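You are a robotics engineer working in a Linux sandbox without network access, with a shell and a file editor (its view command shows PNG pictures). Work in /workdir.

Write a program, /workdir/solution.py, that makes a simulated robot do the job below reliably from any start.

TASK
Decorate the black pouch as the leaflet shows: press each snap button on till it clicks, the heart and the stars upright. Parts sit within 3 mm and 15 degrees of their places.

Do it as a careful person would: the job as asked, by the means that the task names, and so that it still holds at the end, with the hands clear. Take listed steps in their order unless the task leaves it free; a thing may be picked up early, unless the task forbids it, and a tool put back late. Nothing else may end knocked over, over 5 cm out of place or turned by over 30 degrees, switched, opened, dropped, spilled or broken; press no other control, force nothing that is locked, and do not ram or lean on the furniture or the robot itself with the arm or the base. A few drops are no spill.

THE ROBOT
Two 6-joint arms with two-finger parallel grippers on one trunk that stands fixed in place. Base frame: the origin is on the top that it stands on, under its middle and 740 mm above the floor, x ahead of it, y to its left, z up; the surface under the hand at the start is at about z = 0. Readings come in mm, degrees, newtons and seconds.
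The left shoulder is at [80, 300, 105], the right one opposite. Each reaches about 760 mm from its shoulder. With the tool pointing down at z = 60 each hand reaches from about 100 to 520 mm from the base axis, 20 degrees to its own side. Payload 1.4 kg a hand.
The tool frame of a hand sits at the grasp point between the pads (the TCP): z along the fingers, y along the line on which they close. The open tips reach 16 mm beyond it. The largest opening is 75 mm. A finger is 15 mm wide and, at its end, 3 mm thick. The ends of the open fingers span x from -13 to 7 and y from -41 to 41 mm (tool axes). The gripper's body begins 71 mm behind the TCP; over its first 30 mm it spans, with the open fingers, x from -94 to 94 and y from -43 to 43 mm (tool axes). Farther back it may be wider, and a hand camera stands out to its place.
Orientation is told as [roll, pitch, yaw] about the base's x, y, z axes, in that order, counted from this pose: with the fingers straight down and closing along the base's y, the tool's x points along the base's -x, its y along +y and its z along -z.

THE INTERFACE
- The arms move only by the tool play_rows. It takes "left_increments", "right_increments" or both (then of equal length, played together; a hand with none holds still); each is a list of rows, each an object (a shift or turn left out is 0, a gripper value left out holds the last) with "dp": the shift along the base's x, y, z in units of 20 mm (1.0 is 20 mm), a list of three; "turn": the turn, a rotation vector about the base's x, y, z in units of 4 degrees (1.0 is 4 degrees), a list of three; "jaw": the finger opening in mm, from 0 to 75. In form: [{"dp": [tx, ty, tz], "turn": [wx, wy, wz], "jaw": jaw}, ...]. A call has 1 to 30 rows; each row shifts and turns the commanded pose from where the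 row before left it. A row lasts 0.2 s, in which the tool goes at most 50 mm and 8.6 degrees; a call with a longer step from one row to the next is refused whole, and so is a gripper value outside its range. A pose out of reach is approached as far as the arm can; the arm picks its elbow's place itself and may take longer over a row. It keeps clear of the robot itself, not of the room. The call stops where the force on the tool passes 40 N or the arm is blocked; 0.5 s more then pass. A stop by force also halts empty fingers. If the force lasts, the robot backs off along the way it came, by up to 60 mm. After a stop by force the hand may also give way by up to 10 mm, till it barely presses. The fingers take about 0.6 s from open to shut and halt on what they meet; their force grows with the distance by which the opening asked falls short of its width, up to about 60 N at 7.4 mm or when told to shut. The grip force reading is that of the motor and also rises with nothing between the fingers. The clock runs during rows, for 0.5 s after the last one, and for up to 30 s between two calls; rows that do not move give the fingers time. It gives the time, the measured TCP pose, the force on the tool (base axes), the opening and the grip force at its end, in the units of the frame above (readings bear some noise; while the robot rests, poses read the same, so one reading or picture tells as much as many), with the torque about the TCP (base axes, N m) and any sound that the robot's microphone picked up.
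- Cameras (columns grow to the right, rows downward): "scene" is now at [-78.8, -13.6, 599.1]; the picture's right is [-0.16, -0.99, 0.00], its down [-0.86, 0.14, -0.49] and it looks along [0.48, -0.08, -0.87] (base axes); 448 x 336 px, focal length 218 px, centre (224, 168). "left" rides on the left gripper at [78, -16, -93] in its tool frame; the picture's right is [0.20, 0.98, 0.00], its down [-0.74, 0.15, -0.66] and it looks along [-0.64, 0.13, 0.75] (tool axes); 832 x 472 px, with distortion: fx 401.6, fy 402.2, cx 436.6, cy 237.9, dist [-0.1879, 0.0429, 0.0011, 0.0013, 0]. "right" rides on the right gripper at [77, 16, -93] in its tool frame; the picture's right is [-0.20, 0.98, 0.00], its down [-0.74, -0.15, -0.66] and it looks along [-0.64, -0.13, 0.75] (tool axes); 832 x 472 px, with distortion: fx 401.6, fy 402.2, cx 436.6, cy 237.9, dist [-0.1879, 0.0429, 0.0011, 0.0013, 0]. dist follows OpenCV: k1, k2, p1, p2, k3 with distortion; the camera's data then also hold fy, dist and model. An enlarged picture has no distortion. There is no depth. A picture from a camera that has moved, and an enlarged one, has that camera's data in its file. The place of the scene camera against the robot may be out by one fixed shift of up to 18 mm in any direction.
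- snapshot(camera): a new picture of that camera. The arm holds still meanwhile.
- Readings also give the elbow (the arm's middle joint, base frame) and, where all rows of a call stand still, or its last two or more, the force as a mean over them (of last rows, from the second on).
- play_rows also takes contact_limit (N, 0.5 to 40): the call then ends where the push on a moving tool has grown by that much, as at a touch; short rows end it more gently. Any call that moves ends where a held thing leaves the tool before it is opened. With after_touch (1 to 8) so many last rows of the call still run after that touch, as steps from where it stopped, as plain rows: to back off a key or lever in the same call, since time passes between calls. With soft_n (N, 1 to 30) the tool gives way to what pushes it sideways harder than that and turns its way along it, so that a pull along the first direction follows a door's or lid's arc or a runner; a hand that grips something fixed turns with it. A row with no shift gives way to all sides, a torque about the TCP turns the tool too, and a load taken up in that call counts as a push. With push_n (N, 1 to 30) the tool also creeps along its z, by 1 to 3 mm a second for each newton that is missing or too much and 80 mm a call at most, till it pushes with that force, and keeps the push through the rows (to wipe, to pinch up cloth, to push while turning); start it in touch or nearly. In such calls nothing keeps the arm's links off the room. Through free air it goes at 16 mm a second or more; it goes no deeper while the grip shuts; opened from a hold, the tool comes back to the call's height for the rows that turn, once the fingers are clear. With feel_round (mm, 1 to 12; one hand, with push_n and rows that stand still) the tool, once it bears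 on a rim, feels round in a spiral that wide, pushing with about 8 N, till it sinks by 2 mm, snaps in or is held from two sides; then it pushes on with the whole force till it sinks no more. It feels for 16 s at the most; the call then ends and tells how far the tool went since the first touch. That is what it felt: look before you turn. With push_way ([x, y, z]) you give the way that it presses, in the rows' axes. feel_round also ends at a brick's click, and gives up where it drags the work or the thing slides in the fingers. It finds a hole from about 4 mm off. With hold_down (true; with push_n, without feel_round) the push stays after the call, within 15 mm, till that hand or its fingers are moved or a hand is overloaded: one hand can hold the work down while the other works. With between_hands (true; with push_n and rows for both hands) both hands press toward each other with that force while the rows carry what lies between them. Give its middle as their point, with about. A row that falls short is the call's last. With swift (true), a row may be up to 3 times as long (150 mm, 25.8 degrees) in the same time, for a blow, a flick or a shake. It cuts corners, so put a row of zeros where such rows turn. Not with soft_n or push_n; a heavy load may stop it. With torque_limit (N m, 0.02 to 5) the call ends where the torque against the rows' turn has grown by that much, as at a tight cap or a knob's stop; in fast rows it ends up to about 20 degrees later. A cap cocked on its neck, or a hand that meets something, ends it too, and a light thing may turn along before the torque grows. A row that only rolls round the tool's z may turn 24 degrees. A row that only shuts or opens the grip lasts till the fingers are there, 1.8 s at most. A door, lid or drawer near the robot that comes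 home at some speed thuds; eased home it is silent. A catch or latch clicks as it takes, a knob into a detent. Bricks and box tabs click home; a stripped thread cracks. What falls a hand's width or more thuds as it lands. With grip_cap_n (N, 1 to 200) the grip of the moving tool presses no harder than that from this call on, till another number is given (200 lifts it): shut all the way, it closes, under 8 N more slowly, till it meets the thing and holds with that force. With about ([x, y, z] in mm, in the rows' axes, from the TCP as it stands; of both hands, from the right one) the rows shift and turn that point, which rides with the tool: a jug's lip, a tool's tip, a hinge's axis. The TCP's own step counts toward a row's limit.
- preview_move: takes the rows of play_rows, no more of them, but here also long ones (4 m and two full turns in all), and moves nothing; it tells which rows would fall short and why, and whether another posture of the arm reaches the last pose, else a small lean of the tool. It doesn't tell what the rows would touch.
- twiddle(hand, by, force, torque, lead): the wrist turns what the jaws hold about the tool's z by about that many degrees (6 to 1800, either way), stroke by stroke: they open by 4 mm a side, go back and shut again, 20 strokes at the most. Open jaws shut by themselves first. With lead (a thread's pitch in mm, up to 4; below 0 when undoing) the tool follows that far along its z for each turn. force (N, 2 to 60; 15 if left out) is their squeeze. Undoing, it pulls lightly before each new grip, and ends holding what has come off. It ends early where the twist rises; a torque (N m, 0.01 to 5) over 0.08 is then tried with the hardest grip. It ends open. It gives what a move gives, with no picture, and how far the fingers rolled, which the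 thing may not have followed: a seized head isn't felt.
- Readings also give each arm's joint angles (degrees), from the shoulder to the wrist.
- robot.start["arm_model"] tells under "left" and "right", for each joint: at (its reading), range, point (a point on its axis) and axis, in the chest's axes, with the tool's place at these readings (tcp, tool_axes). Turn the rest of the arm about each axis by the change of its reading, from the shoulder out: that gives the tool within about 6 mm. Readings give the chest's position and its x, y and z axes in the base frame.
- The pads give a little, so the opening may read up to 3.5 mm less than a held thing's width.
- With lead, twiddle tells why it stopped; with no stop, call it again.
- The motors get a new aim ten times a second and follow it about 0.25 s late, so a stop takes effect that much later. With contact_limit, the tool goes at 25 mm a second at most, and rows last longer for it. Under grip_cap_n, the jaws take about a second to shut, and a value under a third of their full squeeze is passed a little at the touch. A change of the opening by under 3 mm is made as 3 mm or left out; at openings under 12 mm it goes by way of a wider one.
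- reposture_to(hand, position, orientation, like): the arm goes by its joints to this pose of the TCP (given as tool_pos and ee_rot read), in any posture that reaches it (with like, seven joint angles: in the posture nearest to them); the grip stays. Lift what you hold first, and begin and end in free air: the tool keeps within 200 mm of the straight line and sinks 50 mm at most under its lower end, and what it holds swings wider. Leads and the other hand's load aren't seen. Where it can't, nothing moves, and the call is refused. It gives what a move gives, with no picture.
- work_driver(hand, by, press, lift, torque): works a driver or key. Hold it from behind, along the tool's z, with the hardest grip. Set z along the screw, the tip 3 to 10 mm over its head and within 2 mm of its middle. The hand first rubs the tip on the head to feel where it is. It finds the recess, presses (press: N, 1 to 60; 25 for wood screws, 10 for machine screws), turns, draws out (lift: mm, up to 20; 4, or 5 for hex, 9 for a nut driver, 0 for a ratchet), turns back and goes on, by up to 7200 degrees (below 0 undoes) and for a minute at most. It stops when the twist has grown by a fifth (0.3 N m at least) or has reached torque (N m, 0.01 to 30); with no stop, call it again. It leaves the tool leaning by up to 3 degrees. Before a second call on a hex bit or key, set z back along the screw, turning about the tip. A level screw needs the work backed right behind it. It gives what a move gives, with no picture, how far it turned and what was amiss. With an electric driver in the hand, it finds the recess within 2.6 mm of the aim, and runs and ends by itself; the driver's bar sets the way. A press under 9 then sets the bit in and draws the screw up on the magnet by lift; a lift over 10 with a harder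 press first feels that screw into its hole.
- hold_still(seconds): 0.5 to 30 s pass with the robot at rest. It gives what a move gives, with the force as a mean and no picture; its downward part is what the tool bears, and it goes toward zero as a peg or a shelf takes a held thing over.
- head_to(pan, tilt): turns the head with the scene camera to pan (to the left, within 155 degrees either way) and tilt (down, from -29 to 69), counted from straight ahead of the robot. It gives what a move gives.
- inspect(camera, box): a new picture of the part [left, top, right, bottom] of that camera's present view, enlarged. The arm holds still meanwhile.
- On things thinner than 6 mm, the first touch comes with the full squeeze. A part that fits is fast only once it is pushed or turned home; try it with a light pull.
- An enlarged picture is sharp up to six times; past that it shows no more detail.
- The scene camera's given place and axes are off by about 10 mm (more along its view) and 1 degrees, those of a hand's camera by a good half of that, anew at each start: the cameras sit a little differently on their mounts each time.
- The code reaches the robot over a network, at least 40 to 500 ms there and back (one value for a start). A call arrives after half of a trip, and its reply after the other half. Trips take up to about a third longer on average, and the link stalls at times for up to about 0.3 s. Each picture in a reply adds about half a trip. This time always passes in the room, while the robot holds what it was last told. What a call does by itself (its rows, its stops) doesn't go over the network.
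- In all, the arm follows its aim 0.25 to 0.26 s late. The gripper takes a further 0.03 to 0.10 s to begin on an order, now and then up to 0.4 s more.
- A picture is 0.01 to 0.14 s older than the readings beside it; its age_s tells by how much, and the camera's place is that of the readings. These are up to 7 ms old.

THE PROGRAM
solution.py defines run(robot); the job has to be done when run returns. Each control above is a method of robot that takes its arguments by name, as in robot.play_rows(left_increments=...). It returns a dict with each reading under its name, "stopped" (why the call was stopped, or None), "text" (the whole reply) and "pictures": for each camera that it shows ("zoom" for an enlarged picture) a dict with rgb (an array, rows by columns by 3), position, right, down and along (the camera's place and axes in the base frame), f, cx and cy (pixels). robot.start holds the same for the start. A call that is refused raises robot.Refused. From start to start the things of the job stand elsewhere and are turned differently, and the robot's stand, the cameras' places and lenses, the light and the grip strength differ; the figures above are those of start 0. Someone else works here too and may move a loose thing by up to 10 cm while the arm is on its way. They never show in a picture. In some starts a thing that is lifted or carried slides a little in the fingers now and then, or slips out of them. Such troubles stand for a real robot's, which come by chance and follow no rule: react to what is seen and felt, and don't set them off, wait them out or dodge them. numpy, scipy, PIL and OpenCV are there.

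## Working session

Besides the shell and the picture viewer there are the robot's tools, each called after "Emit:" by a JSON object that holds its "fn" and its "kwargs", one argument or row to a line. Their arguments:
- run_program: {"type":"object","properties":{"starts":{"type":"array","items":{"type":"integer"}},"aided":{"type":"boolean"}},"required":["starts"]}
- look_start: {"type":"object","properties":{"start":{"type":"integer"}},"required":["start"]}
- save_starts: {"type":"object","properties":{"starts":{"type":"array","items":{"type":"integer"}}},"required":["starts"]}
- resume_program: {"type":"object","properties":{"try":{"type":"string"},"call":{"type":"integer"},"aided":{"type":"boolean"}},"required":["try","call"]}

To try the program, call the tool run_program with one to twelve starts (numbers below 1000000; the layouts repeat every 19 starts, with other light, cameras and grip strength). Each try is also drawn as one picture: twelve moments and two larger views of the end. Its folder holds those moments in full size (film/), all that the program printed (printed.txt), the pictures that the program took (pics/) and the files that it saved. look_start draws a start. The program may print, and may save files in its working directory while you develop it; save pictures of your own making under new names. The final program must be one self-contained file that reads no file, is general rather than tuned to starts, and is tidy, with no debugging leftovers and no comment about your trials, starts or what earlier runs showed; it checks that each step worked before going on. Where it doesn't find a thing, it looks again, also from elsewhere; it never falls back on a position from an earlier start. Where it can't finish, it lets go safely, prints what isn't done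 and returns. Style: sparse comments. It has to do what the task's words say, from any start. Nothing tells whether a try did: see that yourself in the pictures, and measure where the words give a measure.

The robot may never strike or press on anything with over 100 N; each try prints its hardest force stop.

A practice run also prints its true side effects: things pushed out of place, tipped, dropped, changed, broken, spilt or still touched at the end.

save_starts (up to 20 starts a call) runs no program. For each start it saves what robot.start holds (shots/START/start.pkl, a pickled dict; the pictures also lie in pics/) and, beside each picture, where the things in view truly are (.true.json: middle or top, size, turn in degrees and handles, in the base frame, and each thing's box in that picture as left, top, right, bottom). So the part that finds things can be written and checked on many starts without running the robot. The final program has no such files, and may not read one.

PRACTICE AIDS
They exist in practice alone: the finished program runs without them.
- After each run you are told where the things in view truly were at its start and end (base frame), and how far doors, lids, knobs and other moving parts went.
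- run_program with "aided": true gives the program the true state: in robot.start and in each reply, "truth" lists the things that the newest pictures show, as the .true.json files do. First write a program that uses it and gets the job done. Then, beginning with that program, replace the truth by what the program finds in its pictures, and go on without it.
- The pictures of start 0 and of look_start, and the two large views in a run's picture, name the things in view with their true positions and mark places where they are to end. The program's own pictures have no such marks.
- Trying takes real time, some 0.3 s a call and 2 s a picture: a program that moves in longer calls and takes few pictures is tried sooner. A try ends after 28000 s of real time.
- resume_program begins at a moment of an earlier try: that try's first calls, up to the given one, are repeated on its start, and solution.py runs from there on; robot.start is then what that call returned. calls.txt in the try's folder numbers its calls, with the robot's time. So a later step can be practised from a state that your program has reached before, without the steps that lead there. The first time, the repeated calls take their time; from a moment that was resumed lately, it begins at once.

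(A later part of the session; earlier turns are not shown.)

```bash
cd /workdir && cat src/d_button.py src/f_room.py
```

```text
# ---------------------------------------------------------------- the buttons (origin at the stud's end, z through the face, y upright)

STUD, HEART_LEAN = 3.0, 18.0
MAT = np.array([0.82, 0.94, 1.0])
COLOURS = {"red": (352, 20, 0.45), "orange": (26, 15, 0.45), "yellow": (47, 14, 0.45), "green": (108, 34, 0.4),
           "teal": (176, 20, 0.52), "blue": (216, 22, 0.55), "purple": (263, 28, 0.36),
           "heart": (332, 20, 0.24), "star": (44, 26, 0.14)}


def hue_map(view, balance):
    hsv = cv2.cvtColor(view.rgb * balance.astype(np.float32), cv2.COLOR_RGB2HSV)
    return hsv[..., 0], hsv[..., 1] * hsv[..., 2] / (hsv[..., 2] + 25), hsv[..., 2]


def colour_map(hues, kind, strict=False):
    """The pixels that have a button's colour; strict leaves out the pale ones, such as wood."""
    hue, width, least = COLOURS[kind]
    return (np.abs(wrap(hues[0] - hue)) < width) & (hues[1] > max(least, 0.42 * strict))


def chroma_map(view, kind):
    """How far each pixel leans toward a button's hue; unlike colour_map it keeps edges in their place."""
    way = np.cos(np.radians(COLOURS[kind][0] - np.array([0, 120, 240])))
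    return cv2.GaussianBlur(view.rgb @ way.astype(np.float32), (0, 0), 0.8)


def mat_balance(view, camera, places):
    """Colour gains that take out a camera's cast, going by places where there is mostly mat."""
    pixels = view.project(apply(inv(camera), places))
    colours = view.sample(view.rgb, pixels[None])[0][view.shows(pixels)] + 6
    if len(colours) < 50:
        return np.ones(3)
    colours = colours[colours.sum(1) > 0.6 * np.percentile(colours.sum(1), 90)]
    blue = np.log(colours[:, 2] / colours[:, 0])
    gain = MAT / np.median(colours[np.abs(blue - np.percentile(blue, 70, method="nearest")) < 0.04], 0)
    return gain / gain.mean()


def tints(view, balance):
    """How much bluer and greener than the mat each pixel is, and its brightness, as logarithms."""
    r, g, b = np.log((cv2.GaussianBlur(view.rgb, (0, 0), 0.7) + 6) * balance / MAT).transpose(2, 0, 1)
    return b - r, g - (r + b) / 2, (r + g + b) / 3


def mat_map(tint):
    tinted = (np.abs(tint[0] - 0.02) < 0.085) & (np.abs(tint[1]) < 0.04)
    return tinted & (tint[2] > np.percentile(tint[2][tinted], 75) - 0.9) if tinted.any() else tinted


def rings(outline, levels):
    return np.array([outline * [scale, scale, 0] + [0, 0, z] for scale, z in levels])


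def ring_axes(ring):
    along = unit(np.roll(ring, -1, 0) - np.roll(ring, 1, 0))
    return along, np.cross(along, UP)


def stack_outline(view, pose, stack):
    """The silhouette of like rings, one over the other."""
    along, out = ring_axes(stack[0])
    normals = picture_normals(view, pose, stack[len(stack) // 2], along, out)
    level = (view.project(apply(pose, stack)) * normals).sum(-1).argmax(0)
    return stack[level, np.arange(len(level))], normals


class Shape:
    """layers holds (rings, coloured) from the stud up."""

    def __init__(self, layers, period, rim):
        self.layers, self.period = layers, period
        stud = rings(circle(8), [(2.8, 0)])[0]
        self.hull = np.concatenate([stud, *rings(rim, [(1, STUD)]), *(s.reshape(-1, 3) for s, _ in layers)])
        self.middle = np.array([0, 0, 8.0])

    def draw(self, view, pose, low, scale, size):
        canvas = np.zeros((size, size), np.uint8)
        for stack, coloured in self.layers[::1 if inv(pose)[2, 3] > 8 else -1]:
            pixels = np.clip((view.project(apply(pose, stack)) - low) * scale * 16, -3e4, 3e4).astype(np.int32)
            if self.period == 0:
                cv2.fillConvexPoly(canvas, cv2.convexHull(pixels.reshape(-1, 2)), coloured, shift=4)
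                continue
            for t in np.linspace(0, 1, 9):
                cv2.fillPoly(canvas, [(pixels[0] * (1 - t) + pixels[-1] * t).astype(np.int32)], coloured, shift=4)
        return canvas

    def outline(self, view, pose):
        stack, eye = self.layers[-1][0], inv(pose)[:3, 3]
        points, normals = stack_outline(view, pose, stack)
        if self.period:
            keep = self.smooth
            if self is STAR:
                # Gold seen at a grazing angle mirrors the dark.
                facing = (ring_axes(stack[0])[1] * unit(eye - points)).sum(1)
                keep = keep & ((facing < 0) | (facing > 0.3))
            points, normals = points[keep], normals[keep]
            if self is STAR and abs(unit(eye - self.middle)[2]) < 0.5:
                ridges = rings(stack[0, ::16], [(0.97, z) for z in np.linspace(5, 12, 8)]).reshape(-1, 3)
                points, normals = np.r_[points, ridges], np.r_[normals, picture_normals(view, pose, ridges, UP, ridges * [1, 1, 0])]
            scale = 3 * pose[2, 3] / view.f[0]
            low = view.project(apply(pose, self.middle)) - 72 / scale
            beside = (view.project(apply(pose, points)) - low) * scale + 2.5 * normals
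            keep = view.sample(self.draw(view, pose, low, scale, 144), beside[None])[0] == 0
            return points[keep], normals[keep]
        if eye[2] < 0.2 * norm(eye):
            points, normals = points[:0], normals[:0]
        for ring, way in zip(self.layers[1][0], (-1, 1)):
            along, out = ring_axes(ring)
            near = (out * unit(eye - ring)).sum(1) > 0.2
            if near.any():
                points = np.r_[points, ring[near]]
                normals = np.r_[normals, picture_normals(view, pose, ring[near], along[near], way * UP)]
        return points, normals


def round_shape(band=(5.35, 10.35), dome=(8.92, 11.45, 4.47)):
    radius, centre, height = dome
    cap = [(radius * np.cos(a), centre + height * np.sin(a)) for a in np.linspace(0.135, 1.35, 10)]
    ring = circle(64)
    return Shape([(rings(ring, [(10, STUD), (10, band[0])]), 0), (rings(ring, [(10.05, band[0]), (10.05, band[1])]), 1),
                  (rings(ring, [(10, band[1]), (10, centre)]), 0), (rings(ring, cap), 1)], 0, ring * 10)


def star_shape(outer=14.15, inner=6.8, levels=((1, 3.95), (1, 12.05), (0.96, 13.2))):
    corners = circle(10) @ rz(90).T * np.tile([outer, inner], 5)[:, None]
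    t = np.arange(8)[:, None] / 8
    ring = np.concatenate([a + t * (b - a) for a, b in zip(corners, np.roll(corners, -1, 0))])
    shape = Shape([(rings(ring, levels), 1)], 72, ring)
    shape.smooth = np.arange(80) % 8 > 0
    return shape


def heart_ring(width, height, lift):
    t = np.linspace(0, 2 * np.pi, 2000)
    curve = np.c_[-width * np.sin(t) ** 3, height * (13 * np.cos(t) - 5 * np.cos(2 * t) - 2 * np.cos(3 * t) - np.cos(4 * t)) / 16]
    length = np.r_[0, np.cumsum(norm(np.diff(curve, axis=0)))]
    at = np.arange(80) * length[-1] / 80
    return np.c_[np.interp(at, length, curve[:, 0]), np.interp(at, length, curve[:, 1]) + lift, np.zeros(80)]


def heart_shape(face=(12.95, 12.75, 2.5), levels=((1, 10.5), (0.91, 13.5))):
    body = heart_ring(13.6, 13.6, 2.1)
    shape = Shape([(rings(body, [(1, STUD), (1, 11.0)]), 0), (rings(heart_ring(*face), levels), 1)], 360, body)
    shape.smooth = np.abs(wrap(np.arange(80), 40)) > 2
    return shape


ROUND, STAR = round_shape(), star_shape()
SHAPES = {**dict.fromkeys(COLOURS, ROUND), "star": STAR, "heart": heart_shape()}


def stud_side(view, pose):
    """A star has the same outline from both sides; gives its pose with the stud where the picture shows it."""
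    def colours(at, points):
        return np.log(view.sample(view.rgb, view.project(apply(at, points))[None])[0] + 12)

    stud = rings(circle(16), [(r, z) for r in (0.8, 1.6, 2.4) for z in (0.5, 1.5, 2.5)]).reshape(-1, 3)
    facing = unit(inv(pose)[:3, 3] - STAR.middle)[2]
    both = pose, pose @ frame(ry(180), (0, 0, 17.15))
    near, far = both if facing < 0 else both[::-1]
    middle, face = (np.median(colours(near, points) @ [1, 0, -1]) for points in (stud, circle(24) * 5.8 + 4 * UP))
    if abs(facing) > 0.3 and face > 0.5:
        return near if middle < 0.45 * face else far
    glint, other = (colours(at, stud).mean(1).std() for at in (near, far))
    return near if glint > (other if abs(facing) < 0.3 else 0.22) else far


def lying_turns(shape, tipped):
    """Ways in which a button may lie on the table."""
    spins = np.arange(0, shape.period or 1, 12)
    if not tipped:
        return [rz(spin) @ rx(-HEART_LEAN * (shape.period == 360)) for spin in spins]
    turns = [lean @ rz(spin) for lean in (np.eye(3), rx(180), *(turn(20 * way) for way in circle(10))) for spin in spins]
    return turns + [rz(a) @ rx(90) @ rz(spin) for a in range(0, 360, 15) for spin in spins[::6 if shape is STAR else 3]]


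class Blob:
    """A patch of one colour in a picture, to be compared with a shape."""
    SIZE = 72

    def __init__(self, view, mask, depth):
        self.view = view
        self.middle = np.array([columns.mean(), rows.mean()])
        self.scale = self.SIZE / 54 * depth / view.f[0] / norm(view.rays(self.middle))
        self.low = self.middle - self.SIZE / 2 / self.scale
        self.pixels = grid((35.5, 35.5), (35.5, 35.5), 1, 0)[..., :2] / self.scale + self.low
        self.mask = view.sample(mask.astype(np.float32), self.pixels) > 0.5
        self.hidden = ~view.shows(self.pixels, 0)

    def draw(self, shape, pose):
        return (shape.draw(self.view, pose, self.low, self.scale, self.SIZE) > 0) & ~self.hidden

    def overlap(self, shape, pose):
        drawn = self.draw(shape, pose)
        return (drawn & self.mask).sum() / max(1, (drawn | (self.mask & ~self.hidden)).sum())

    def centred(self, shape, pose):
        """The pose shifted so that the shape's picture has the blob's middle."""
        rows, columns = np.nonzero(self.draw(shape, pose))
        if len(rows) < 10:
            return pose
        off = np.diff(self.view.rays([np.array([columns.mean(), rows.mean()]) / self.scale + self.low, self.middle]), axis=0)[0]
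        return shifted(pose, off * pose[2, 3])


def fit_button(view, image, shape, pose, spread, fingers=None, reaches=(1.5, 1.0, 0.6, 0.5), search=3.0):
    """Fit a shape to a chroma map. fingers is the tool in the camera's frame and its opening."""
    about = frame(None, shape.middle)

    def outline(at):
        at = at @ inv(about)
        points, normals = shape.outline(view, at)
        free = np.ones(len(points), bool)
        if fingers:
            free = ~behind_fingers(view, *fingers, view.project(apply(at, points)), 0.8 * view.f[0] / at[2, 3])
        return points[free] - shape.middle, normals[free]

    pose = pose @ about
    spread = np.r_[spread[:5], spread[5] if shape.period else 0.01]
    points, normals = outline(pose)
    if len(points) < 12:
        return pose @ inv(about), 0.0
    scale = view.f[0] / pose[2, 3]
    shifts = grid((0, 0), (search, search), 0.4, 0).reshape(-1, 1, 3)
    pixels = view.project(apply(pose, points)) + shifts[..., :2] * scale
    steps = view.sample(image, pixels - 0.6 * scale * normals) - view.sample(image, pixels + 0.6 * scale * normals)
    best = (np.sign(steps) * np.sqrt(np.abs(steps))).mean(1).argmax()
    least = max(4.0, 0.08 * np.percentile(steps[best], 80))
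    pose, share = fit_outline(view, image, shifted(pose, shifts[best, 0]), outline, reaches, spread, least)
    return pose @ inv(about), share


def measure_button(view, image, mask, shape, camera, floor=0.0, tipped=False):
    """The pose (in the camera's frame) of the button that a mask shows, and how well it fits, up to 1."""
    place = on_plane(camera, view.rays([columns.mean(), rows.mean()]), floor + 10)
    blob = Blob(view, mask, apply(inv(camera), place)[2])
    guesses = []
    for rot in lying_turns(shape, tipped):
        pose = blob.centred(shape, inv(camera) @ frame(rot, place - rot @ shape.middle))
        guesses.append((blob.overlap(shape, pose), pose))
    fits = []
    for _, pose in sorted(guesses, key=lambda guess: -guess[0])[:5]:
        pose, share = fit_button(view, image, shape, pose, [8, 8, 8, 2, 2, 6], reaches=(3, 2, 1.5, 1, 0.6, 0.5), search=1.6)
        fits.append((0.5 * share + 0.5 * blob.overlap(shape, pose), pose))
    quality, pose = max(fits, key=lambda fit: fit[0])
    return pose, quality


def patches(image, close):
    """The labels of a colour map's patches, gaps of close pixels bridged, and the largest ones' labels."""
    solid = image.astype(np.uint8)
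    size = 2 * int(close / 2) + 1
    joined = cv2.dilate(solid, cv2.getStructuringElement(cv2.MORPH_ELLIPSE, (size, size)))
    count, labels = cv2.connectedComponents(joined)
    labels *= solid
    areas = np.bincount(labels.ravel(), minlength=count)
    return labels, [k for k in 1 + np.argsort(-areas[1:])[:60] if areas[k] > 5]


def colour_spots(view, camera, image, height):
    """Place, area and breadth (mm, across the line of sight) of each patch, were it at that height."""
    labels, largest = patches(image, 1.5 * view.f[0] / camera[2, 3] + 1)
    boxes = ndimage.find_objects(labels)
    for k in largest:
        rows, columns = boxes[k - 1]
        pixels = np.argwhere(labels[rows, columns] == k)[:, ::-1] + [columns.start, rows.start]
        rays = view.rays(pixels.mean(0) + [(0, 0), (1, 0), (0, 1)])
        place = on_plane(camera, rays[0], height)
        if norm(place - camera[:3, 3]) < 1300:
            axes = (unit(rays[1:]) - unit(rays[0])) * norm(place - camera[:3, 3])
            yield place, len(pixels) * norm(np.cross(*axes)), 2 * norm((pixels - pixels.mean(0)) @ axes).max()


def spot_buttons(view, camera, balance):
    """What may be buttons, as kind, place, likeness in size and the share of mat around it."""
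    hues = hue_map(view, balance)
    mat = mat_map(tints(view, balance)).astype(np.float32)
    for kind in COLOURS:
        for strict in (False, True)[:1 + (kind == "star")]:
            for place, size, breadth in colour_spots(view, camera, colour_map(hues, kind, strict), 10):
                if 40 < size < 750 and breadth < 46:
                    around = view.project(apply(inv(camera), place * [1, 1, 0] + circle(24) * 30))
                    yield kind, place, np.exp(-0.5 * (np.log(size / 300) / 0.7) ** 2), view.sample(mat, around[None]).mean()


# ---------------------------------------------------------------- the table, and what the arms must keep clear of

JOINT_RANGE = {"left": np.array([(-173, 148), (-88, 118), (2, 175), (-88, 88), (-88, 88), (-118, 118)]),
               "right": np.array([(-148, 173), (-88, 118), (2, 175), (-88, 88), (-88, 88), (-118, 118)])}
LEAFLET_HALF, LEAFLET_DEPTH, LEAFLET_TOP, LEAFLET_LEAN = 210.0, 193.0, 265.0, np.radians(20)
HAND_BALLS = np.array([(-79, 28, -87, 16), (-79, -28, -87, 16), (-5, 28, -87, 16), (-5, -28, -87, 16),
                       (-44, 0, -108, 38), (-44, 0, -155, 38), (-40, 0, -55, 18)], float)
GUARD_BALLS = np.array([(85, -19, -119, 17), (-36, 0, -155, 37), (-71, 45, -65, 25), (-71, -45, -65, 25),
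                        (-8, 48, -60, 23), (-8, -48, -60, 23), (0, 39, -2, 12), (0, -39, -2, 12)], float)
POLE = [([(8, 0, 81), (-121, 0, 371)], 23), ([(0, 0, 29), (-6, 0, 35)], 52)]
CELL = 5.0


def bulk(hand, q, gap):
    """Balls that cover the hand and the wrist, as centres and radii; the last two are the fingertips."""
    _, _, wrist, root, tool = links(hand, q)
    balls = np.r_[HAND_BALLS, [(78, -16 * SIDE[hand], -93, 20), (-12, gap / 2 + 6, -35, 18), (-12, -gap / 2 - 6, -35, 18),
                               (0, gap / 2, 8, 9), (0, -gap / 2, 8, 9)]]
    motor = root + 58 * rz(q[0]) @ ry(q[1:4].sum() - 180)[:, 0]
    return np.r_[[wrist, motor], apply(tool, balls[:, :3])], np.r_[45, 35, balls[:, 3]]


def from_rod(points, a, b):
    t = np.clip((points - a) @ (b - a) / ((b - a) @ (b - a)), 0, 1)
    return norm(points - a - t[:, None] * (b - a))


def self_clearance(hand, q):
    """The room between a hand and the robot's own parts, as far as the arm insists on it."""
    shoulder, elbow, wrist, root, tool = links(hand, q)
    motor = root + rz(q[0]) @ ry(q[1:4].sum() - 180) @ [80, 0, -7]
    centres = np.r_[apply(tool, GUARD_BALLS[:, :3] * [1, SIDE[hand], 1]), [motor], np.linspace(wrist, elbow, 6)[:4]]
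    radii = np.r_[GUARD_BALLS[:, 3], 27, 56, 39, 39, 39]
    plates = [(foot(side) + [(0, -71, 42), (0, 71, 42)], 41) for side in SIDE]
    gaps = [from_rod(centres, *np.array(ends)) - radii - r for ends, r in plates + POLE]
    return min(np.min(gaps), (from_rod(centres, shoulder, elbow) - radii - 45)[:-4].min())


def skeleton(hand, q):
    """Balls that cover a whole arm."""
    shoulder, elbow, wrist, root, _ = links(hand, q)
    centres, radii = bulk(hand, q, 75)
    rods = np.r_[np.linspace(foot(hand), shoulder, 4), np.linspace(shoulder, elbow, 9), np.linspace(elbow, wrist, 9), [root]]
    return np.r_[rods, centres], np.r_[np.full(len(rods), 48.0), radii]


def robot_mask(view, joints):
    """The pixels of a scene picture that the arms and the camera's pole may cover."""
    mask = np.zeros(view.grey.shape, np.uint8)
    parts = [(np.linspace((0, 0, 0), (-95, 0, 380), 16), np.r_[42, np.full(15, 16.0)])]
    for hand, q in joints.items():
        parts += [skeleton(hand, q), (foot(hand) + np.outer([-70, -35, 35, 70], (0, 1, 0)), np.full(4, 40.0))]
    for centres, radii in parts:
        for point, radius in zip(apply(inv(view.pose), centres), radii):
            if point[2] > 80:
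                middle = np.clip(view.project(point), -9999, 9999).astype(int).tolist()
                cv2.circle(mask, middle, int((radius + 16) * view.f[0] * norm(point) / point[2] ** 2), 1, -1)
    return mask > 0


class Room:
    """A map of the table from the scene camera, with the leaflet and the wall behind it."""

    def __init__(self):
        self.cells = grid((250, 0), (900, 900), CELL, 0)
        self.seen, self.mat, self.pale, self.dark = np.zeros((4, *self.cells.shape[:2]), bool)
        self.table = np.ones_like(self.mat)
        self.open = self.wide_open = np.zeros(self.mat.shape)
        self.leaflet = self.wall = None

    def at(self, layer, points):
        index = np.rint((np.asarray(points)[..., :2] - self.cells[0, 0, :2]) / CELL).astype(int)
        index = np.clip(index, 0, len(self.cells) - 1)
        return layer[index[..., 1], index[..., 0]]

    def add(self, view, balance, hidden):
        local = apply(inv(view.pose), self.cells)
        pixels = view.project(local)
        tint = tints(view, balance)
        mat = mat_map(tint)
        level = tint[2] - np.median(tint[2][mat] if mat.any() else tint[2])
        seen = view.shows(pixels) & (local[..., 2] > 50) & (view.sample(hidden.astype(np.float32), pixels) == 0)
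        pale = ~mat & (level > -0.7) & (np.abs(tint[0] + 0.2) < 0.13)
        self.seen |= seen
        for layer, image in ((self.mat, mat), (self.pale, pale), (self.dark, level < -0.85)):
            layer[seen] = view.sample(image.astype(np.float32), pixels)[seen] > 0.5
        large = ndimage.binary_opening(self.seen & ~self.mat, np.ones((9, 9)))
        self.open = ndimage.distance_transform_edt(self.mat) * CELL
        self.wide_open = ndimage.distance_transform_edt(~large) * CELL

    def find_bounds(self):
        """Find the mat's outline, then the leaflet's foot within it, then the wall."""
        solid = cv2.morphologyEx(self.mat.astype(np.uint8), cv2.MORPH_OPEN, np.ones((7, 7)))
        count, labels = cv2.connectedComponents(cv2.dilate(solid, np.ones((25, 25))))
        if count < 2:
            return False
        solid = (solid > 0) & (labels == 1 + np.bincount(labels[solid > 0])[1:].argmax())
        hull = cv2.convexHull(cv2.findNonZero(solid.astype(np.uint8)))
        self.table = cv2.fillConvexPoly(np.zeros(solid.shape, np.uint8), hull, 1) > 0
        inner = ndimage.distance_transform_edt(self.table) * CELL > 45
        level = np.select([self.pale, self.mat, self.seen], [1, -1, -0.5], 0).astype(np.float32)
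        best = 0.25, None
        for way in np.arange(-90, 90.1, 1.5):
            points = grid((450, 0), (350, 800), CELL, 0) @ rz(way).T
            strip = cv2.blur(self.at(level, points), (3, int(2 * LEAFLET_HALF / CELL) + 1))
            step = (strip[:, 4:] - strip[:, :-4]) / 2 * self.at(inner, points[:, 2:-2])
            k = np.unravel_index(step.argmax(), step.shape)
            if step[k] > best[0]:
                best = step[k], frame(rz(way), points[:, 2:-2][k])
        if best[1] is None:
            return False
        self.leaflet = best[1]
        ways = [self.leaflet[:3, :3] @ rz(a)[:, 0] for a in np.arange(-16, 16.1, 1)]
        depths = [self.cells[solid] @ way for way in ways]
        k = np.argmax([(depth > depth.max() - 15).sum() for depth in depths])
        self.wall = ways[k], max(depths[k].max(), self.leaflet[:3, 3] @ ways[k] + LEAFLET_DEPTH)
        return True

    def clearance(self, centres, radii):
        if self.leaflet is None:
            return np.inf
        x, y, z = apply(inv(self.leaflet), centres).T
        face = (np.abs(x - LEAFLET_DEPTH / 2) - LEAFLET_DEPTH / 2) * np.cos(LEAFLET_LEAN) + z * np.sin(LEAFLET_LEAN)
        gaps = np.c_[face, np.abs(y) - LEAFLET_HALF - 10, z - LEAFLET_TOP]
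        leaflet = norm(np.maximum(gaps, 0)) + np.minimum(gaps.max(1), 0)
        return (np.minimum(leaflet, self.wall[1] - 15 - centres @ self.wall[0]) - radii).min()

    def open_table(self, place):
        """Whether a place that a camera sees is on the table and not a picture on the leaflet."""
        if self.leaflet is None:
            return True
        x, y, _ = apply(inv(self.leaflet), place)
        return place @ self.wall[0] < self.wall[1] and not (x > 0 and abs(y) < LEAFLET_HALF + 5 + 0.45 * x)

    def dark_places(self):
        """Where the pouch may be, the likeliest first."""
        share = cv2.blur((self.dark & self.table).astype(np.float32), (21, 21))
        share = cv2.GaussianBlur(share, (0, 0), 5)
        top = (share == ndimage.maximum_filter(share, 25)) & (share > 0.25)
        return [place for place in self.cells[top][np.argsort(-share[top])] if self.open_table(place)][:4]
```

```bash
cd /workdir && cat src/a_geom.py src/c_finger.py; cat dev/ed.py dev/replay.py dev/swap.py dev/e12.py 2>/dev/null | head -150
```

```text
"""Press the ten snap buttons on to the pouch, in the leaflet's order."""
from collections import namedtuple
from contextlib import suppress

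import cv2
import numpy as np
from scipy import ndimage
from scipy.optimize import least_squares
from scipy.spatial.transform import Rotation

UP = np.array([0.0, 0.0, 1.0])
SIDE = {"left": 1, "right": -1}


# ---------------------------------------------------------------- poses (4 x 4, mm and degrees)

def frame(rot=None, pos=(0, 0, 0)):
    pose = np.eye(4)
    if rot is not None:
        pose[:3, :3] = rot
    pose[:3, 3] = pos
    return pose


def turn(vector):
    return Rotation.from_rotvec(np.asarray(vector, float), degrees=True).as_matrix()


def turn_of(rot):
    return Rotation.from_matrix(rot[:3, :3]).as_rotvec(degrees=True)


def rx(a):
    c, s = np.cos(np.radians(a)), np.sin(np.radians(a))
    return np.array([[1, 0, 0], [0, c, -s], [0, s, c]])


def ry(a):
    c, s = np.cos(np.radians(a)), np.sin(np.radians(a))
    return np.array([[c, 0, s], [0, 1, 0], [-s, 0, c]])


def rz(a):
    c, s = np.cos(np.radians(a)), np.sin(np.radians(a))
    return np.array([[c, -s, 0], [s, c, 0], [0, 0, 1]])


def inv(pose):
    return frame(pose[:3, :3].T, -pose[:3, :3].T @ pose[:3, 3])


def apply(pose, points):
    return np.asarray(points, float) @ pose[:3, :3].T + pose[:3, 3]


def nudge(x):
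    return frame(turn(x[3:6]), x[:3])


def twist(pose):
    return np.r_[pose[:3, 3], turn_of(pose)]


def shifted(pose, by):
    return frame(pose[:3, :3], pose[:3, 3] + by)


def wrap(a, period=360.0):
    return (a + period / 2) % period - period / 2


def heading(v):
    return np.degrees(np.arctan2(v[1], v[0]))


def norm(v):
    return np.linalg.norm(v, axis=-1)


def unit(v):
    return v / np.maximum(norm(v), 1e-9)[..., None]


def angle(a, b):
    return np.degrees(np.arccos(np.clip(unit(a) @ unit(b), -1, 1)))


def align(a, b):
    """The shortest turn that takes direction a to b."""
    return turn(unit(np.cross(a, b)) * angle(a, b))


def circle(n):
    a = np.arange(n) * 2 * np.pi / n
    return np.c_[np.cos(a), np.sin(a), np.zeros(n)]


# ---------------------------------------------------------------- arm kinematics

DOWN = np.diag([-1.0, 1.0, -1.0])
UPPER, FORE, BEND, WRIST = 264.0, 252.3, 13.77, 74.0
TCP = np.array([44.0, 0.0, 166.3])


def foot(hand):
    return np.array([60.0, 300.0 * SIDE[hand], 0.0])


def links(hand, q):
    """Shoulder, elbow, wrist, hand root and tool pose; q is azimuth, three pitches, sway and roll."""
    plane = rz(q[0])
    shoulder = foot(hand) + plane @ [20.0, 0, 105.0]
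    elbow = shoulder + UPPER * plane @ ry(q[1])[:, 2]
    wrist = elbow + FORE * plane @ ry(q[1] + q[2] - BEND)[:, 2]
    root = wrist + WRIST * plane @ ry(q[1] + q[2] + q[3])[:, 2]
    rot = plane @ ry(q[1] + q[2] + q[3] - 180) @ rx(q[4]) @ rz(q[5]) @ DOWN
    return shoulder, elbow, wrist, root, frame(rot, root + rot @ TCP)


def tool_at(hand, q):
    return links(hand, q)[4]


def joints_for(hand, pose):
    """Joint angles for a tool pose, or None beyond the arm's length."""
    root = pose[:3, 3] - pose[:3, :3] @ TCP - foot(hand)
    azimuth = heading(root)
    m = rz(-azimuth) @ pose[:3, :3] @ DOWN
    pitch = np.degrees(np.arctan2(m[0, 2], m[2, 2]))
    sway = np.degrees(np.arcsin(np.clip(-m[1, 2], -1, 1)))
    roll = np.degrees(np.arctan2(m[1, 0], m[1, 1]))
    out, _, high = rz(-azimuth) @ root + WRIST * ry(pitch)[:, 2] - [20.0, 0, 105.0]
    span = np.hypot(out, high)
    if not 60 < span < UPPER + FORE - 2:
        return None
    inner = np.degrees(np.arccos((UPPER ** 2 + span ** 2 - FORE ** 2) / (2 * UPPER * span)))
    fold = np.degrees(np.arccos((span ** 2 - UPPER ** 2 - FORE ** 2) / (2 * UPPER * FORE)))
    shoulder, elbow = np.degrees(np.arctan2(out, high)) - inner, fold + BEND
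    return np.array([azimuth, shoulder, elbow, pitch + 180 - shoulder - elbow, sway, roll])


# ---------------------------------------------------------------- pictures

class View:
    """A picture; pose is the camera's, as read."""

    def __init__(self, pic):
        self.rgb = np.asarray(pic["rgb"], np.float32)
        self.grey = self.rgb.mean(2)
        axes = np.c_[pic["right"], pic["down"], pic["along"]]
        self.pose = frame(Rotation.from_matrix(axes).as_matrix(), pic["position"])
        self.f = np.array([pic["f"], pic.get("fy", pic["f"])], float)
        self.centre = np.array([pic["cx"], pic["cy"]], float) - 0.5
        self.dist = np.asarray(pic.get("dist", np.zeros(5)), float)
        self.size = np.array(self.grey.shape[::-1])

    def bend(self, x, y):
        k1, k2, p1, p2, k3 = self.dist
        r2 = x * x + y * y
        gain = 1 + r2 * (k1 + r2 * (k2 + r2 * k3))
        return np.stack([x * gain + 2 * p1 * x * y + p2 * (r2 + 2 * x * x),
                         y * gain + 2 * p2 * x * y + p1 * (r2 + 2 * y * y)], -1)

    def project(self, points):
        """Pixels of points given in the camera's frame."""
        depth = np.maximum(points[..., 2], 1.0)
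        return self.bend(points[..., 0] / depth, points[..., 1] / depth) * self.f + self.centre

    def rays(self, pixels):
        goal = (np.asarray(pixels, float) - self.centre) / self.f
        xy = goal.copy()
        for _ in range(25 if self.dist.any() else 0):
            xy += goal - self.bend(xy[..., 0], xy[..., 1])
        return np.concatenate([xy, np.ones_like(xy[..., :1])], -1)

    def shows(self, pixels, margin=2):
        return ((pixels >= margin) & (pixels <= self.size - 1 - margin)).all(-1)

    def sample(self, image, pixels):
        at = np.clip(pixels, -9, 9999).astype(np.float32)
        return cv2.remap(image, at[..., 0], at[..., 1], cv2.INTER_LINEAR, borderMode=cv2.BORDER_REPLICATE)


def on_plane(camera, rays, height):
    """Where rays of a camera meet the plane z = height of the frame that its pose is given in."""
    way = rays @ camera[:3, :3].T
    return camera[:3, 3] + way * ((height - camera[2, 3]) / np.minimum(way[..., 2:], -1e-6))


def grid(middle, half, step, height):
    x = np.arange(-half[0], half[0] + step / 2, step) + middle[0]
    y = np.arange(-half[1], half[1] + step / 2, step) + middle[1]
    xx, yy = np.meshgrid(x, y)
    return np.dstack([xx, yy, np.full_like(xx, height)])


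def peaks(profiles):
    """Place (in samples, between them too) and height of each row's maximum."""
    rows = np.arange(len(profiles))
    best = profiles.argmax(1)
    at = np.clip(best, 1, profiles.shape[1] - 2)
    a, b, c = (profiles[rows, at + k] for k in (-1, 0, 1))
    place = at + np.clip(0.5 * (a - c) / np.minimum(a - 2 * b + c, -1e-6), -1, 1)
    return place, np.where(best == at, b, 0)


def settle(misses, x, spread, sigma, rounds=5):
    """Robust least squares, with x held to zero within spread."""
    spread = np.asarray(spread, float)
    for _ in range(rounds):
        miss = misses(x)
        slope = np.array([misses(x + d) - miss for d in np.eye(len(x)) * 1e-3]).T * 1e3
        w = 1 / np.hypot(sigma, miss / 1.5)
        x = x - np.linalg.lstsq(np.r_[slope * w[:, None], np.diag(1 / spread)], np.r_[miss * w, x / spread], rcond=None)[0]
    return x


def find_edges(view, image, pose, points, normals, reach, least):
    """Where the image falls most steeply along each outline normal, within reach (mm)."""
    local = apply(pose, points)
    scale = view.f[0] / local[:, 2].mean()
    step = max(0.5, reach * scale / 20)
    gap = max(2, int(round(0.25 * scale / step)))
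    across = np.arange(-int(reach * scale / step) - gap - 1, int(reach * scale / step) + gap + 2) * step
    middle = view.project(local)
    pixels = middle[:, None] + across[:, None] * normals[:, None]
    profile = ndimage.gaussian_filter1d(view.sample(image, pixels), gap / 2, axis=1, mode="nearest")
    fall = profile[:, :-2 * gap] - profile[:, 2 * gap:]
    place, height = peaks(fall * (1 - 0.3 * (across[gap:-gap] / across[-gap - 1]) ** 2))
    found = middle + (across[gap] + place * step)[:, None] * normals
    return found, (height > least) & view.shows(found), scale


def fit_outline(view, image, pose, outline, reaches, spread, least, prior=None):
    """Move a thing (posed in the camera's frame) till its outline lies on edges. Gives the share that does."""
    prior = pose if prior is None else prior
    for reach in reaches:
        points, normals = outline(pose)
        if len(points) < 12:
            return pose, 0.0
        found, seen, scale = find_edges(view, image, pose, points, normals, reach, least)
        if seen.sum() < 10:
            return pose, 0.0

        def misses(x):
            return ((view.project(apply(prior @ nudge(x), points[seen])) - found[seen]) * normals[seen]).sum(1) / scale

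        x = settle(misses, twist(inv(prior) @ pose), spread, 0.2 * reach, 3)
        pose = prior @ nudge(x)
    return pose, (np.abs(misses(x)) < max(0.25, 0.8 / scale)).sum() / len(points)


def picture_normals(view, pose, points, along, outward):
    here = view.project(apply(pose, points))
    way = unit(view.project(apply(pose, points + 0.1 * along)) - here)
    normals = np.c_[way[:, 1], -way[:, 0]]
    out = view.project(apply(pose, points + 0.1 * outward)) - here
    return normals * np.where((normals * out).sum(1) < 0, -1, 1)[:, None]


# ---------------------------------------------------------------- the fingers (x, outward from the pad, z in the tool's frame)

TIP = 16.0
FINGER_END = np.array([(7, 0, 15.05), (7, 2.86, 15.9), (-3.8, 0, 15.05), (-3.8, 2.86, 15.9),
                       (7, 0, 0), (7, 5.6, 0), (-17.6, 0, 0), (-17.6, 5.6, 0)])
FINGER_ROOT = np.array([(7.5, 0, -9), (7.5, 8, -9), (8, 0, -45), (8, 28, -45), (-40, 0, -20), (-40, 12, -20)], float)


def finger(corners, gap, side):
    return (corners + [0, gap / 2, 0]) * [1, side, 1]


def hull_of(pixels):
    return cv2.convexHull(pixels.astype(np.float32), returnPoints=False)[:, 0]


def finger_outline(view, tool, gap, sides=(-1, 1)):
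    points, normals = [], []
    for side in sides:
        corners = finger(FINGER_END, gap, side)
        pixels = view.project(apply(tool, corners))
        hull = hull_of(pixels)
        for a, b in zip(hull, np.roll(hull, -1)):
            if max(corners[a, 2], corners[b, 2]) > 1:
                t = np.linspace(0.25, 0.75, 5) if abs(corners[a, 1] - corners[b, 1]) > 1 > abs(
                    corners[a, 2] - corners[b, 2]) else np.linspace(0.1, 0.9, 14)
                way = unit(pixels[b] - pixels[a])
                out = np.array([way[1], -way[0]])
                points.append(corners[a] + t[:, None] * (corners[b] - corners[a]))
                normals.append(np.tile(out * np.sign(out @ (pixels[a] - pixels.mean(0))), (len(t), 1)))
    return np.concatenate(points), np.concatenate(normals)


def behind_fingers(view, tool, gap, pixels, margin):
    """At which pixels a finger may hide, within margin (pixels), what lies between the pads."""
    covered = np.zeros(len(pixels), bool)
    for side in (-1, 1):
        if side * inv(tool)[1, 3] < gap / 2 - 4:
            continue
        corners = view.project(apply(tool, finger(np.r_[FINGER_END, FINGER_ROOT], gap, side)))
        hull = corners[hull_of(corners)]
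        way = unit(np.roll(hull, -1, 0) - hull)
        out = np.c_[way[:, 1], -way[:, 0]]
        out *= np.sign(((hull - hull.mean(0)) * out).sum(1))[:, None]
        covered |= (((pixels[:, None] - hull) * out).sum(2) < margin).all(1)
    return covered


def fit_fingers(view, tool, gap):
    """The tool's true pose in its camera's frame, from the fingertips against something light."""
    dark = -view.grey / np.percentile(view.grey, 70)
    scale = view.f[0] / norm(tool[:3, 3])
    shifts = grid((0, 0), (20, 20), 0.4, 0)[..., :2].reshape(-1, 1, 2) * scale
    tips, seen = [], []
    for side in (-1, 1):
        points, normals = finger_outline(view, tool, gap, [side])
        pixels = view.project(apply(tool, points)) + shifts
        step = view.sample(dark, pixels - 0.6 * scale * normals) - view.sample(dark, pixels + 0.6 * scale * normals)
        end = points[:, 2] > 15
        step = np.clip(step, -0.4, 0.4)
        tips.append(finger(FINGER_END[0], gap, side))
        seen.append(view.project(apply(tool, tips[-1])) + shifts[(step.mean(1) + step[:, end].mean(1)).argmax(), 0])
    spread = [12, 12, 12, 0.6, 0.6, 0.6]
    x = settle(lambda x: (view.project(apply(tool @ nudge(x), tips)) - seen).ravel() / scale, np.zeros(6), spread, 0.5, 8)
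    return fit_outline(view, dark, tool @ nudge(x), lambda pose: finger_outline(view, pose, gap),
                       (1.5, 1.0, 0.7), spread, 0.08, tool)

def sub(f,a,b,cnt=1):
    f={'a':'a_geom','c':'c_finger','d':'d_button','e':'e_pouch','f':'f_room','g':'g_arm','h':'h_plan','i':'i_job'}[f]; f='/workdir/src/%s.py'%f
    s=open(f).read(); assert s.count(a)>=1,(f,a); assert cnt!=1 or s.count(a)==1,(f,a,s.count(a)); open(f,'w').write(s.replace(a,b))
"replay a run offline with its own solution.py; on the n-th call or a Setback matching text, drop into a snippet"
import sys,pickle
run,snippet=sys.argv[1],sys.argv[2]
src=open(run+'/solution.py').read()
G={'__name__':'x'}; exec(compile(src,run+'/solution.py','exec'),G)
L=[e for e in pickle.load(open(run+'/log.pkl','rb')) if not e[0].startswith('note')]
class Done(BaseException): pass
class Fake:
    Refused=type('Refused',(Exception,),{}); start=L[0][2]; n=0
    def __getattr__(s,name):
        def f(**k):
            Fake.n+=1
            if Fake.n>=len(L) or Fake.n==G.get('STOP_AT'): hook(); raise Done()
            assert L[Fake.n][0]==name,(Fake.n,name,L[Fake.n][0])
            if 'refused' in L[Fake.n][2]: raise Fake.Refused(L[Fake.n][2]['refused'])
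            return dict(L[Fake.n][2])
        return f
def hook():
    f=sys._getframe(1); st={}
    while f:
        st.setdefault(f.f_code.co_name,f.f_locals); f=f.f_back
    print(Fake.n,list(st)); G['st']=st; exec(open(snippet).read() if snippet.endswith('.py') else snippet,G)
G['dump']=lambda:None
when=sys.argv[3]
if when.isdigit(): G['STOP_AT']=int(when)
else:
    def init(s,*a):
        Exception.__init__(s,*a)
        if when in str(a[0]) and Fake.n>=int(sys.argv[4] if len(sys.argv)>4 else 0): hook(); raise Done()
    G['Setback'].__init__=init
try: G['run'](Fake())
except Done: pass
import glob as _g,time
N={'note':lambda *a,**k:None}
for _f in sorted(_g.glob('src/[a-w]_*.py')): exec(open(_f).read(),N)
job=st['run']['job'] if 'job' in st['run'] else st['decorate']['self']
job.__class__=N['Job']; job.room.__class__=N['Room']
for a in job.arms: a.__class__=N['Arm']; a.__dict__.setdefault('setbacks',0); a.__dict__.setdefault('balks',[])
TROUBLES=(Exception,)
_run=run
def run(robot):
    robot=Spy(robot)
    try: _run(robot)
    finally:
        dump(); print('setbacks',[(k['step'],k['text'][-70:]) for n,k,r in LOG if n=='note:setback'][:12])
```

```bash
cd /workdir && cat src/e_pouch.py; cat dev/cl.py dev/rep.py dev/sum.py; ls runs | tail -20
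```

```text
# ---------------------------------------------------------------- the pouch (x right, y up as on the leaflet, z from the table)

RIM, RIM_Z, SOCKET_TOP = 9.05, 17.7, 18.0
SEAM_X, SEAM_Y, SEAM_Z = 98.0, -53.0, 14.4
MARKS = 32


def beyond_pouch(pouch, place):
    return (np.abs(apply(inv(pouch), place)[:2] - (0, 5)) - (105, 65)).max()


def on_arc(degrees):
    return rz(degrees)[:2, 1] * 78.0 + [0, -30.0]


STEPS = [("heart", (0, 7.0)), ("star", (-28.0, -30.0)), ("star", (28.0, -30.0)),
         ("red", on_arc(75)), ("orange", on_arc(50)), ("yellow", on_arc(25)), ("green", on_arc(0)),
         ("teal", on_arc(-25)), ("blue", on_arc(-50)), ("purple", on_arc(-75))]
SOCKETS = np.array([[*place, SOCKET_TOP] for _, place in STEPS])


def seam_points():
    ys = np.arange(SEAM_Y + 3, 62, 1.5)
    xs = np.arange(-SEAM_X + 4, SEAM_X - 3, 1.5)
    points = [(s * SEAM_X, y, SEAM_Z) for s in (-1, 1) for y in ys] + [(x, SEAM_Y, SEAM_Z) for x in xs]
    normals = [(s, 0, 0) for s in (-1, 1) for _ in ys] + [(0, -1, 0)] * len(xs)
    return np.array(points), np.array(normals, float)


SEAM, SEAM_OUT = seam_points()
SEAM_SIDE = SEAM_OUT[:, 0] - 2


def ring_map(view, camera, points, step):
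    """How much each point of a level grid looks like the middle of a socket."""
    pixels = view.project(apply(inv(camera), points))
    level = np.log(view.sample(view.grey, pixels) + 8)
    level = cv2.GaussianBlur(level, (0, 0), 0.6 / step)
    gy, gx = np.gradient(level, step)
    gain = view.shows(pixels) / (np.hypot(gx, gy) + 0.08)
    offsets = grid((0, 0), (16, 16), step, 0)
    r = norm(offsets)
    band = np.exp(-0.5 * ((r - RIM) / 1.0) ** 2)
    kernel = (-unit(offsets) * (band / band.sum())[..., None]).astype(np.float32)
    return sum(cv2.filter2D((g * gain).astype(np.float32), -1, kernel[..., k]) for k, g in enumerate((gx, gy)))


def match_pattern(spots, weights, slack):
    """Best fits of the sockets' pattern to spots: (score, turn and scale, shift), as complex numbers."""
    z = spots[:, 0] + 1j * spots[:, 1]
    w = SOCKETS[:, 0] + 1j * SOCKETS[:, 1]
    i, j = np.triu_indices(len(z), 1)
    a, b = np.nonzero(~np.eye(len(w), dtype=bool))
    scale = (z[i] - z[j])[:, None] / (w[a] - w[b])
    pair, model = np.nonzero(np.abs(np.abs(scale) - 1) < slack)
    scale = scale[pair, model]
    shift = z[i[pair]] - scale * w[a[model]]
    miss = np.abs((scale[:, None] * w + shift[:, None])[..., None] - z)
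    score = (weights * np.exp(-0.5 * (miss / 3.5) ** 2)).max(2).sum(1)
    fits = []
    for k in np.argsort(-score):
        if all(abs(shift[k] - s) > 8 or abs(scale[k] - c) > 0.15 for _, c, s in fits):
            fits.append((score[k], scale[k], shift[k]))
            if len(fits) == 4:
                break
    return fits


def leather_marks(view, camera, bare, reach):
    """Rim and seam points seen near where a camera (posed in the pouch's frame) expects them:
    the points, their pixels, the normals in the picture, and the step that each belongs to."""
    ring = circle(MARKS)
    rims = (SOCKETS[bare, None] + ring * RIM + [0, 0, RIM_Z - SOCKET_TOP]).reshape(-1, 3)
    points = np.r_[rims, SEAM]
    normals = np.r_[np.tile(ring, (len(bare), 1)), SEAM_OUT]
    owner = np.r_[np.repeat(bare, len(ring)), SEAM_SIDE].astype(int)
    step = 0.2
    across = np.arange(-reach - 1, reach + 1.01, step)
    pixels = view.project(apply(inv(camera), points[:, None] + across[:, None] * normals[:, None]))
    grey = ndimage.gaussian_filter1d(view.sample(view.grey, pixels), 1.0, axis=1)
    floor = grey[:, -5:].mean(1, keepdims=True) + 10
    rim = (grey[:, 3:-7] - grey[:, 7:-3]) / floor
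    seam = (grey[:, 5:-5] - np.maximum(grey[:, :-10], grey[:, 10:])) / floor
    place, height = peaks(np.where(owner[:, None] < 0, seam, rim))
    seen = view.shows(pixels).all(1) & (height > np.where(owner < 0, 0.35, 0.2))
    found = view.project(apply(inv(camera), points + (across[5] + place * step)[:, None] * normals))
    normals = picture_normals(view, inv(camera), points, np.cross(UP, normals), normals)
    return points[seen], found[seen], normals[seen], owner[seen]


def seated_pose(step, spin):
    return frame(rz(spin), SOCKETS[step] - STUD * UP)


def button_marks(view, camera, step, spin, image, reach):
    """The same for the outline of a button that sits on its socket."""
    seat = seated_pose(step, spin)
    pose = inv(camera) @ seat
    if pose[2, 3] > 30 and view.shows(view.project(pose[:3, 3]), -40):
        points, normals = SHAPES[STEPS[step][0]].outline(view, pose)
        if len(points) > 12:
            some = np.linspace(0, len(points) - 1, MARKS).astype(int)
            found, seen, _ = find_edges(view, image, pose, points[some], normals[some], reach, 10.0)
            return apply(seat, points[some][seen]), found[seen], normals[some][seen], np.full(seen.sum(), step)
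    return np.zeros((0, 3)), np.zeros((0, 2)), np.zeros((0, 2)), np.zeros(0, int)


def swayed(camera, x):
    pivot = frame(None, (0, 0, 150.0))
    return camera @ pivot @ nudge(x) @ inv(pivot)


def fit_pouch(view, camera, seated, reaches=(3.0, 2.0, 1.2, 1.0), spread=(6, 6, 6, 2, 2, 2)):
    """Refine a camera's pose in the pouch's frame; seated holds the turn of each button that is on.
    Gives a quality, the pose and the share of each socket or button that fits."""
    bare = [step for step in range(len(STEPS)) if step not in seated]
    images = {step: chroma_map(view, STEPS[step][0]) for step in seated}
    x = np.zeros(7)
    for reach in reaches:
        marks = [leather_marks(view, swayed(camera, x), bare, reach)]
        marks += [button_marks(view, swayed(camera, x), step, seated[step], images[step], reach) for step in seated]
        points, found, normals, owner = (np.concatenate(part) for part in zip(*marks))
        if len(points) < 25:
            return 0.0, camera, np.zeros(len(STEPS))
        scale = view.f[0] / apply(inv(camera), points)[:, 2]

        def misses(x):
            # A blurred picture makes the bright rims wider, by x[6].
            miss = ((view.project(apply(inv(swayed(camera, x)), points)) - found) * normals).sum(1) / scale
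            return miss + x[6] * np.isin(owner, bare)

        x = settle(misses, x, (*spread, 0.15), 0.25 * reach, 4)
    shares = np.bincount(3 + owner[np.abs(misses(x)) < 0.38], minlength=3 + len(STEPS)) / MARKS
    seams, shares = shares[:3], shares[3:]
    return np.clip(shares - 0.3, 0, 0.5).sum() * 2 + np.minimum(seams, 0.7).sum(), swayed(camera, x), shares


def search_pouch(view, camera, balance, middle, half, seated):
    """Look for the pouch in a part of the table; gives what fit_pouch gives."""
    points = grid(middle, (half, half), 1.0, SOCKET_TOP)
    rings = ring_map(view, camera, points, 1.0)
    top = (rings == ndimage.maximum_filter(rings, 15)) & (rings > 0.12)
    order = np.argsort(-rings[top])[:26]
    spots, weights = points[top][order], rings[top][order]
    hues = hue_map(view, balance)
    for kind in {STEPS[step][0] for step in seated}:
        for place, size, _ in colour_spots(view, camera, colour_map(hues, kind), SOCKET_TOP + 8):
            if 80 < size < 700 and norm(place[:2] - middle) < 1.4 * half:
                spots, weights = np.r_[spots, [place]], np.r_[weights, 0.4]
    best = 0.0, camera, np.zeros(len(STEPS))
    if len(spots) < 2:
        return best
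    rays = apply(inv(camera), spots)
    for _, scale, shift in match_pattern(spots, weights, 0.12):
        guess = inv(frame(rz(np.degrees(np.angle(scale))), (shift.real, shift.imag, 0))) @ camera
        guess[:3, 3] = (guess[:3, 3] - UP * SOCKET_TOP) / abs(scale) + UP * SOCKET_TOP
        x = np.zeros(6)
        for reach in (7, 7, 5):
            apart = norm((on_plane(swayed(guess, x), rays, spots[:, 2:]) - SOCKETS[:, None])[..., :2])
            near = apart.min(1) < reach
            which = apart.argmin(1)[near]
            x = settle(lambda x: (on_plane(swayed(guess, x), rays[which], spots[which, 2:]) - SOCKETS[near])[:, :2].ravel(),
                       x, (15, 15, 15, 4, 4, 4), 1.0, 3)
        fit = fit_pouch(view, swayed(guess, x), seated, (3.0, 3.0, 2.0, 1.2, 1.0), (12, 12, 12, 4, 4, 4))
        best = max(best, fit, key=lambda fit: fit[0])
    return best
exec(open('dev/lib.py').read())
a,b=int(sys.argv[2]),int(sys.argv[3])
f=lambda x,d=1:np.array2string(np.round(np.asarray(x,float),d),separator=' ',max_line_width=300,formatter={'float_kind':lambda v:'%g'%(v+0)})
for n,name,k,r,pic in calls(sys.argv[1]):
    if a<=n<=b and name=='play_rows' and 'refused' not in r:
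        h='left' if 'left_increments' in k else 'right'; rows=k[h+'_increments']
        print(n,h[0],len(rows),'d',f(sum(np.array(x.get('dp',[0,0,0])) for x in rows)*20),'pos',f(r[h+'_tool_pos']),f(r[h+'_ee_rot'],0),'F',f(r[h+'_wrist_force'],0),'g',r[h+'_finger_gap'],{a:b for a,b in k.items() if 'incr' not in a} or '',(r['stopped'] or '')[:60],r.get('heard') or '', 'SHORT' if 'out of reach' in r['text'] else '')
    elif a<=n<=b and not name.startswith('note'): print(n,name,r.get('refused',''))
exec(open('dev/lib.py').read())
L=pickle.load(open(sys.argv[1]+'/log.pkl','rb')); a,b=(int(sys.argv[2]),int(sys.argv[3])) if len(sys.argv)>2 else (0,9999); n=0; only=sys.argv[4].split(',') if len(sys.argv)>4 else None
f=lambda x,d=1:np.array2string(np.round(np.asarray(x,float),d),separator=' ',max_line_width=300,formatter={'float_kind':lambda v:'%g'%(v+0)})
truth=[]
for name,k,r in L[1:]:
    if not name.startswith('note'):
        n+=1; truth=r.get('truth') or truth
        if a<=n<=b and (r.get('stopped') or 'out of reach' in r.get('text','')): print(n,'STOP',r['stopped'])
        continue
    t=name[5:]
    if not a<=n<=b or (only and t not in only): continue
    if t=='fingers': print(n,t,k['h'],round(k['share'],2))
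    elif t=='pouch': print(n,t,k['h'][0],round(k['q'],1),f(twist(k['cam']@inv(k['pose']))))
    elif t=='measure': print(n,t,k['h'][0],k['kind'],round(k['q'],2),k['pose'] is not None and (f((k['cam']@k['pose'])[:3,3]),round(lean_of(k['cam']@k['pose']))))
    elif t=='grasp': print(n,t,k['h'][0],round(k['cost'],1),'tilt',round(angle(k['grasp'][:3,2],-UP)),'q',f(joints_for(k['h'],k['button']@k['grasp']),0))
    elif t=='fit': print(n,t,round(k['q'],2),'d',f((inv(k['fingers'][0])@k['pose']-inv(k['fingers'][0])@k['prior'])[:3,3]),f(turn_of(inv(k['fingers'][0])@k['pose']@inv(k['prior'])@k['fingers'][0])),'at',f(apply(inv(k['fingers'][0])@k['pose'],(0,0,7.5))),'gap',k['fingers'][1])
    elif t=='shut': print(n,t,f(k['miss']),k['gap'])
    elif t=='aimed': print(n,t,f(k['miss'][:3,3],2))
    elif t=='attempt': print(n,t,round(k['deeper'],1))
    elif t=='push': print(n,t,k['force'],round(k['z'],1),f(k['F'],0),'SNAP' if 'snap' in k['text'] else '')
    elif t=='touch': print(n,t,f(twist(k['stud'])),round(k['deeper'],1))
    elif t=='relay': print(n,t,k['kind'],k['h'][0],'cost',round(k['cost'],1),'lean',round(k['lean']),'->',round(lean_of(k['button'])),f(k['button'][:3,3],0))
    elif t=='setback': print(n,t,k['step'],k['text'][-200:])
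    elif t=='snapped': print(n,t,k['step'])
    elif t=='confirm': print(n,t,k['kind'],k['button'] is not None and f(twist(inv(k['seat'])@k['button'])))
    elif t=='seat': print(n,t,{a:(round(b,1) if isinstance(b,float) else b) for a,b in k.items()})
exec(open('dev/lib.py').read())
f=lambda x,d=1:np.array2string(np.round(np.asarray(x,float),d),separator=' ',max_line_width=300,formatter={'float_kind':lambda v:'%g'%(v+0)})
for run in sys.argv[1:]:
    print(run,end=''); line=''
    for n,name,k,r,pic in calls(run):
        if name=='note:grasp': line+=' [%d %s %s c%.0f]'%(n,k['kind'][:3],k['h'][0],k['cost']) if k['cost']>12 else ' [%s%s]'%(k['kind'][:3],k['h'][0].upper())
        if name=='note:attempt' and k['deeper']: line+=' d%.1f'%k['deeper']
        if name=='note:push': line+=' %.1f%s'%(k['z'],'S' if 'snap' in k['text'] else '')
        if name=='note:relay': line+=' RELAY'
        if name=='note:measure' and k['q']<.8: line+=' m%.2f'%k['q']
        if name=='note:fit' and k['q']<.75: line+=' f%d:%.2f'%(n,k['q'])
        if name=='note:pouch' and k['q']<5: line+=' p%d:%.1f'%(n,k['q'])
        if name=='note:setback': line+=' !!%d %s!!'%(n,k['text'][-45:])
        if name=='note:confirm':
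            o=None if k['button'] is None else twist(inv(k['seat'])@k['button'])
            if o is None or norm(o[:2])>1.5: line+=' CONF'+('None' if o is None else f(o))
    print(line)
022_start6
022_start7
022_start8
023_start16
024_start16
025_start16
026_start16
027_start6
028_start15
028_start16
028_start21
028_start25
028_start26
028_start31
028_start34
028_start35
028_start36
028_start6
028_start8
028_start9
```

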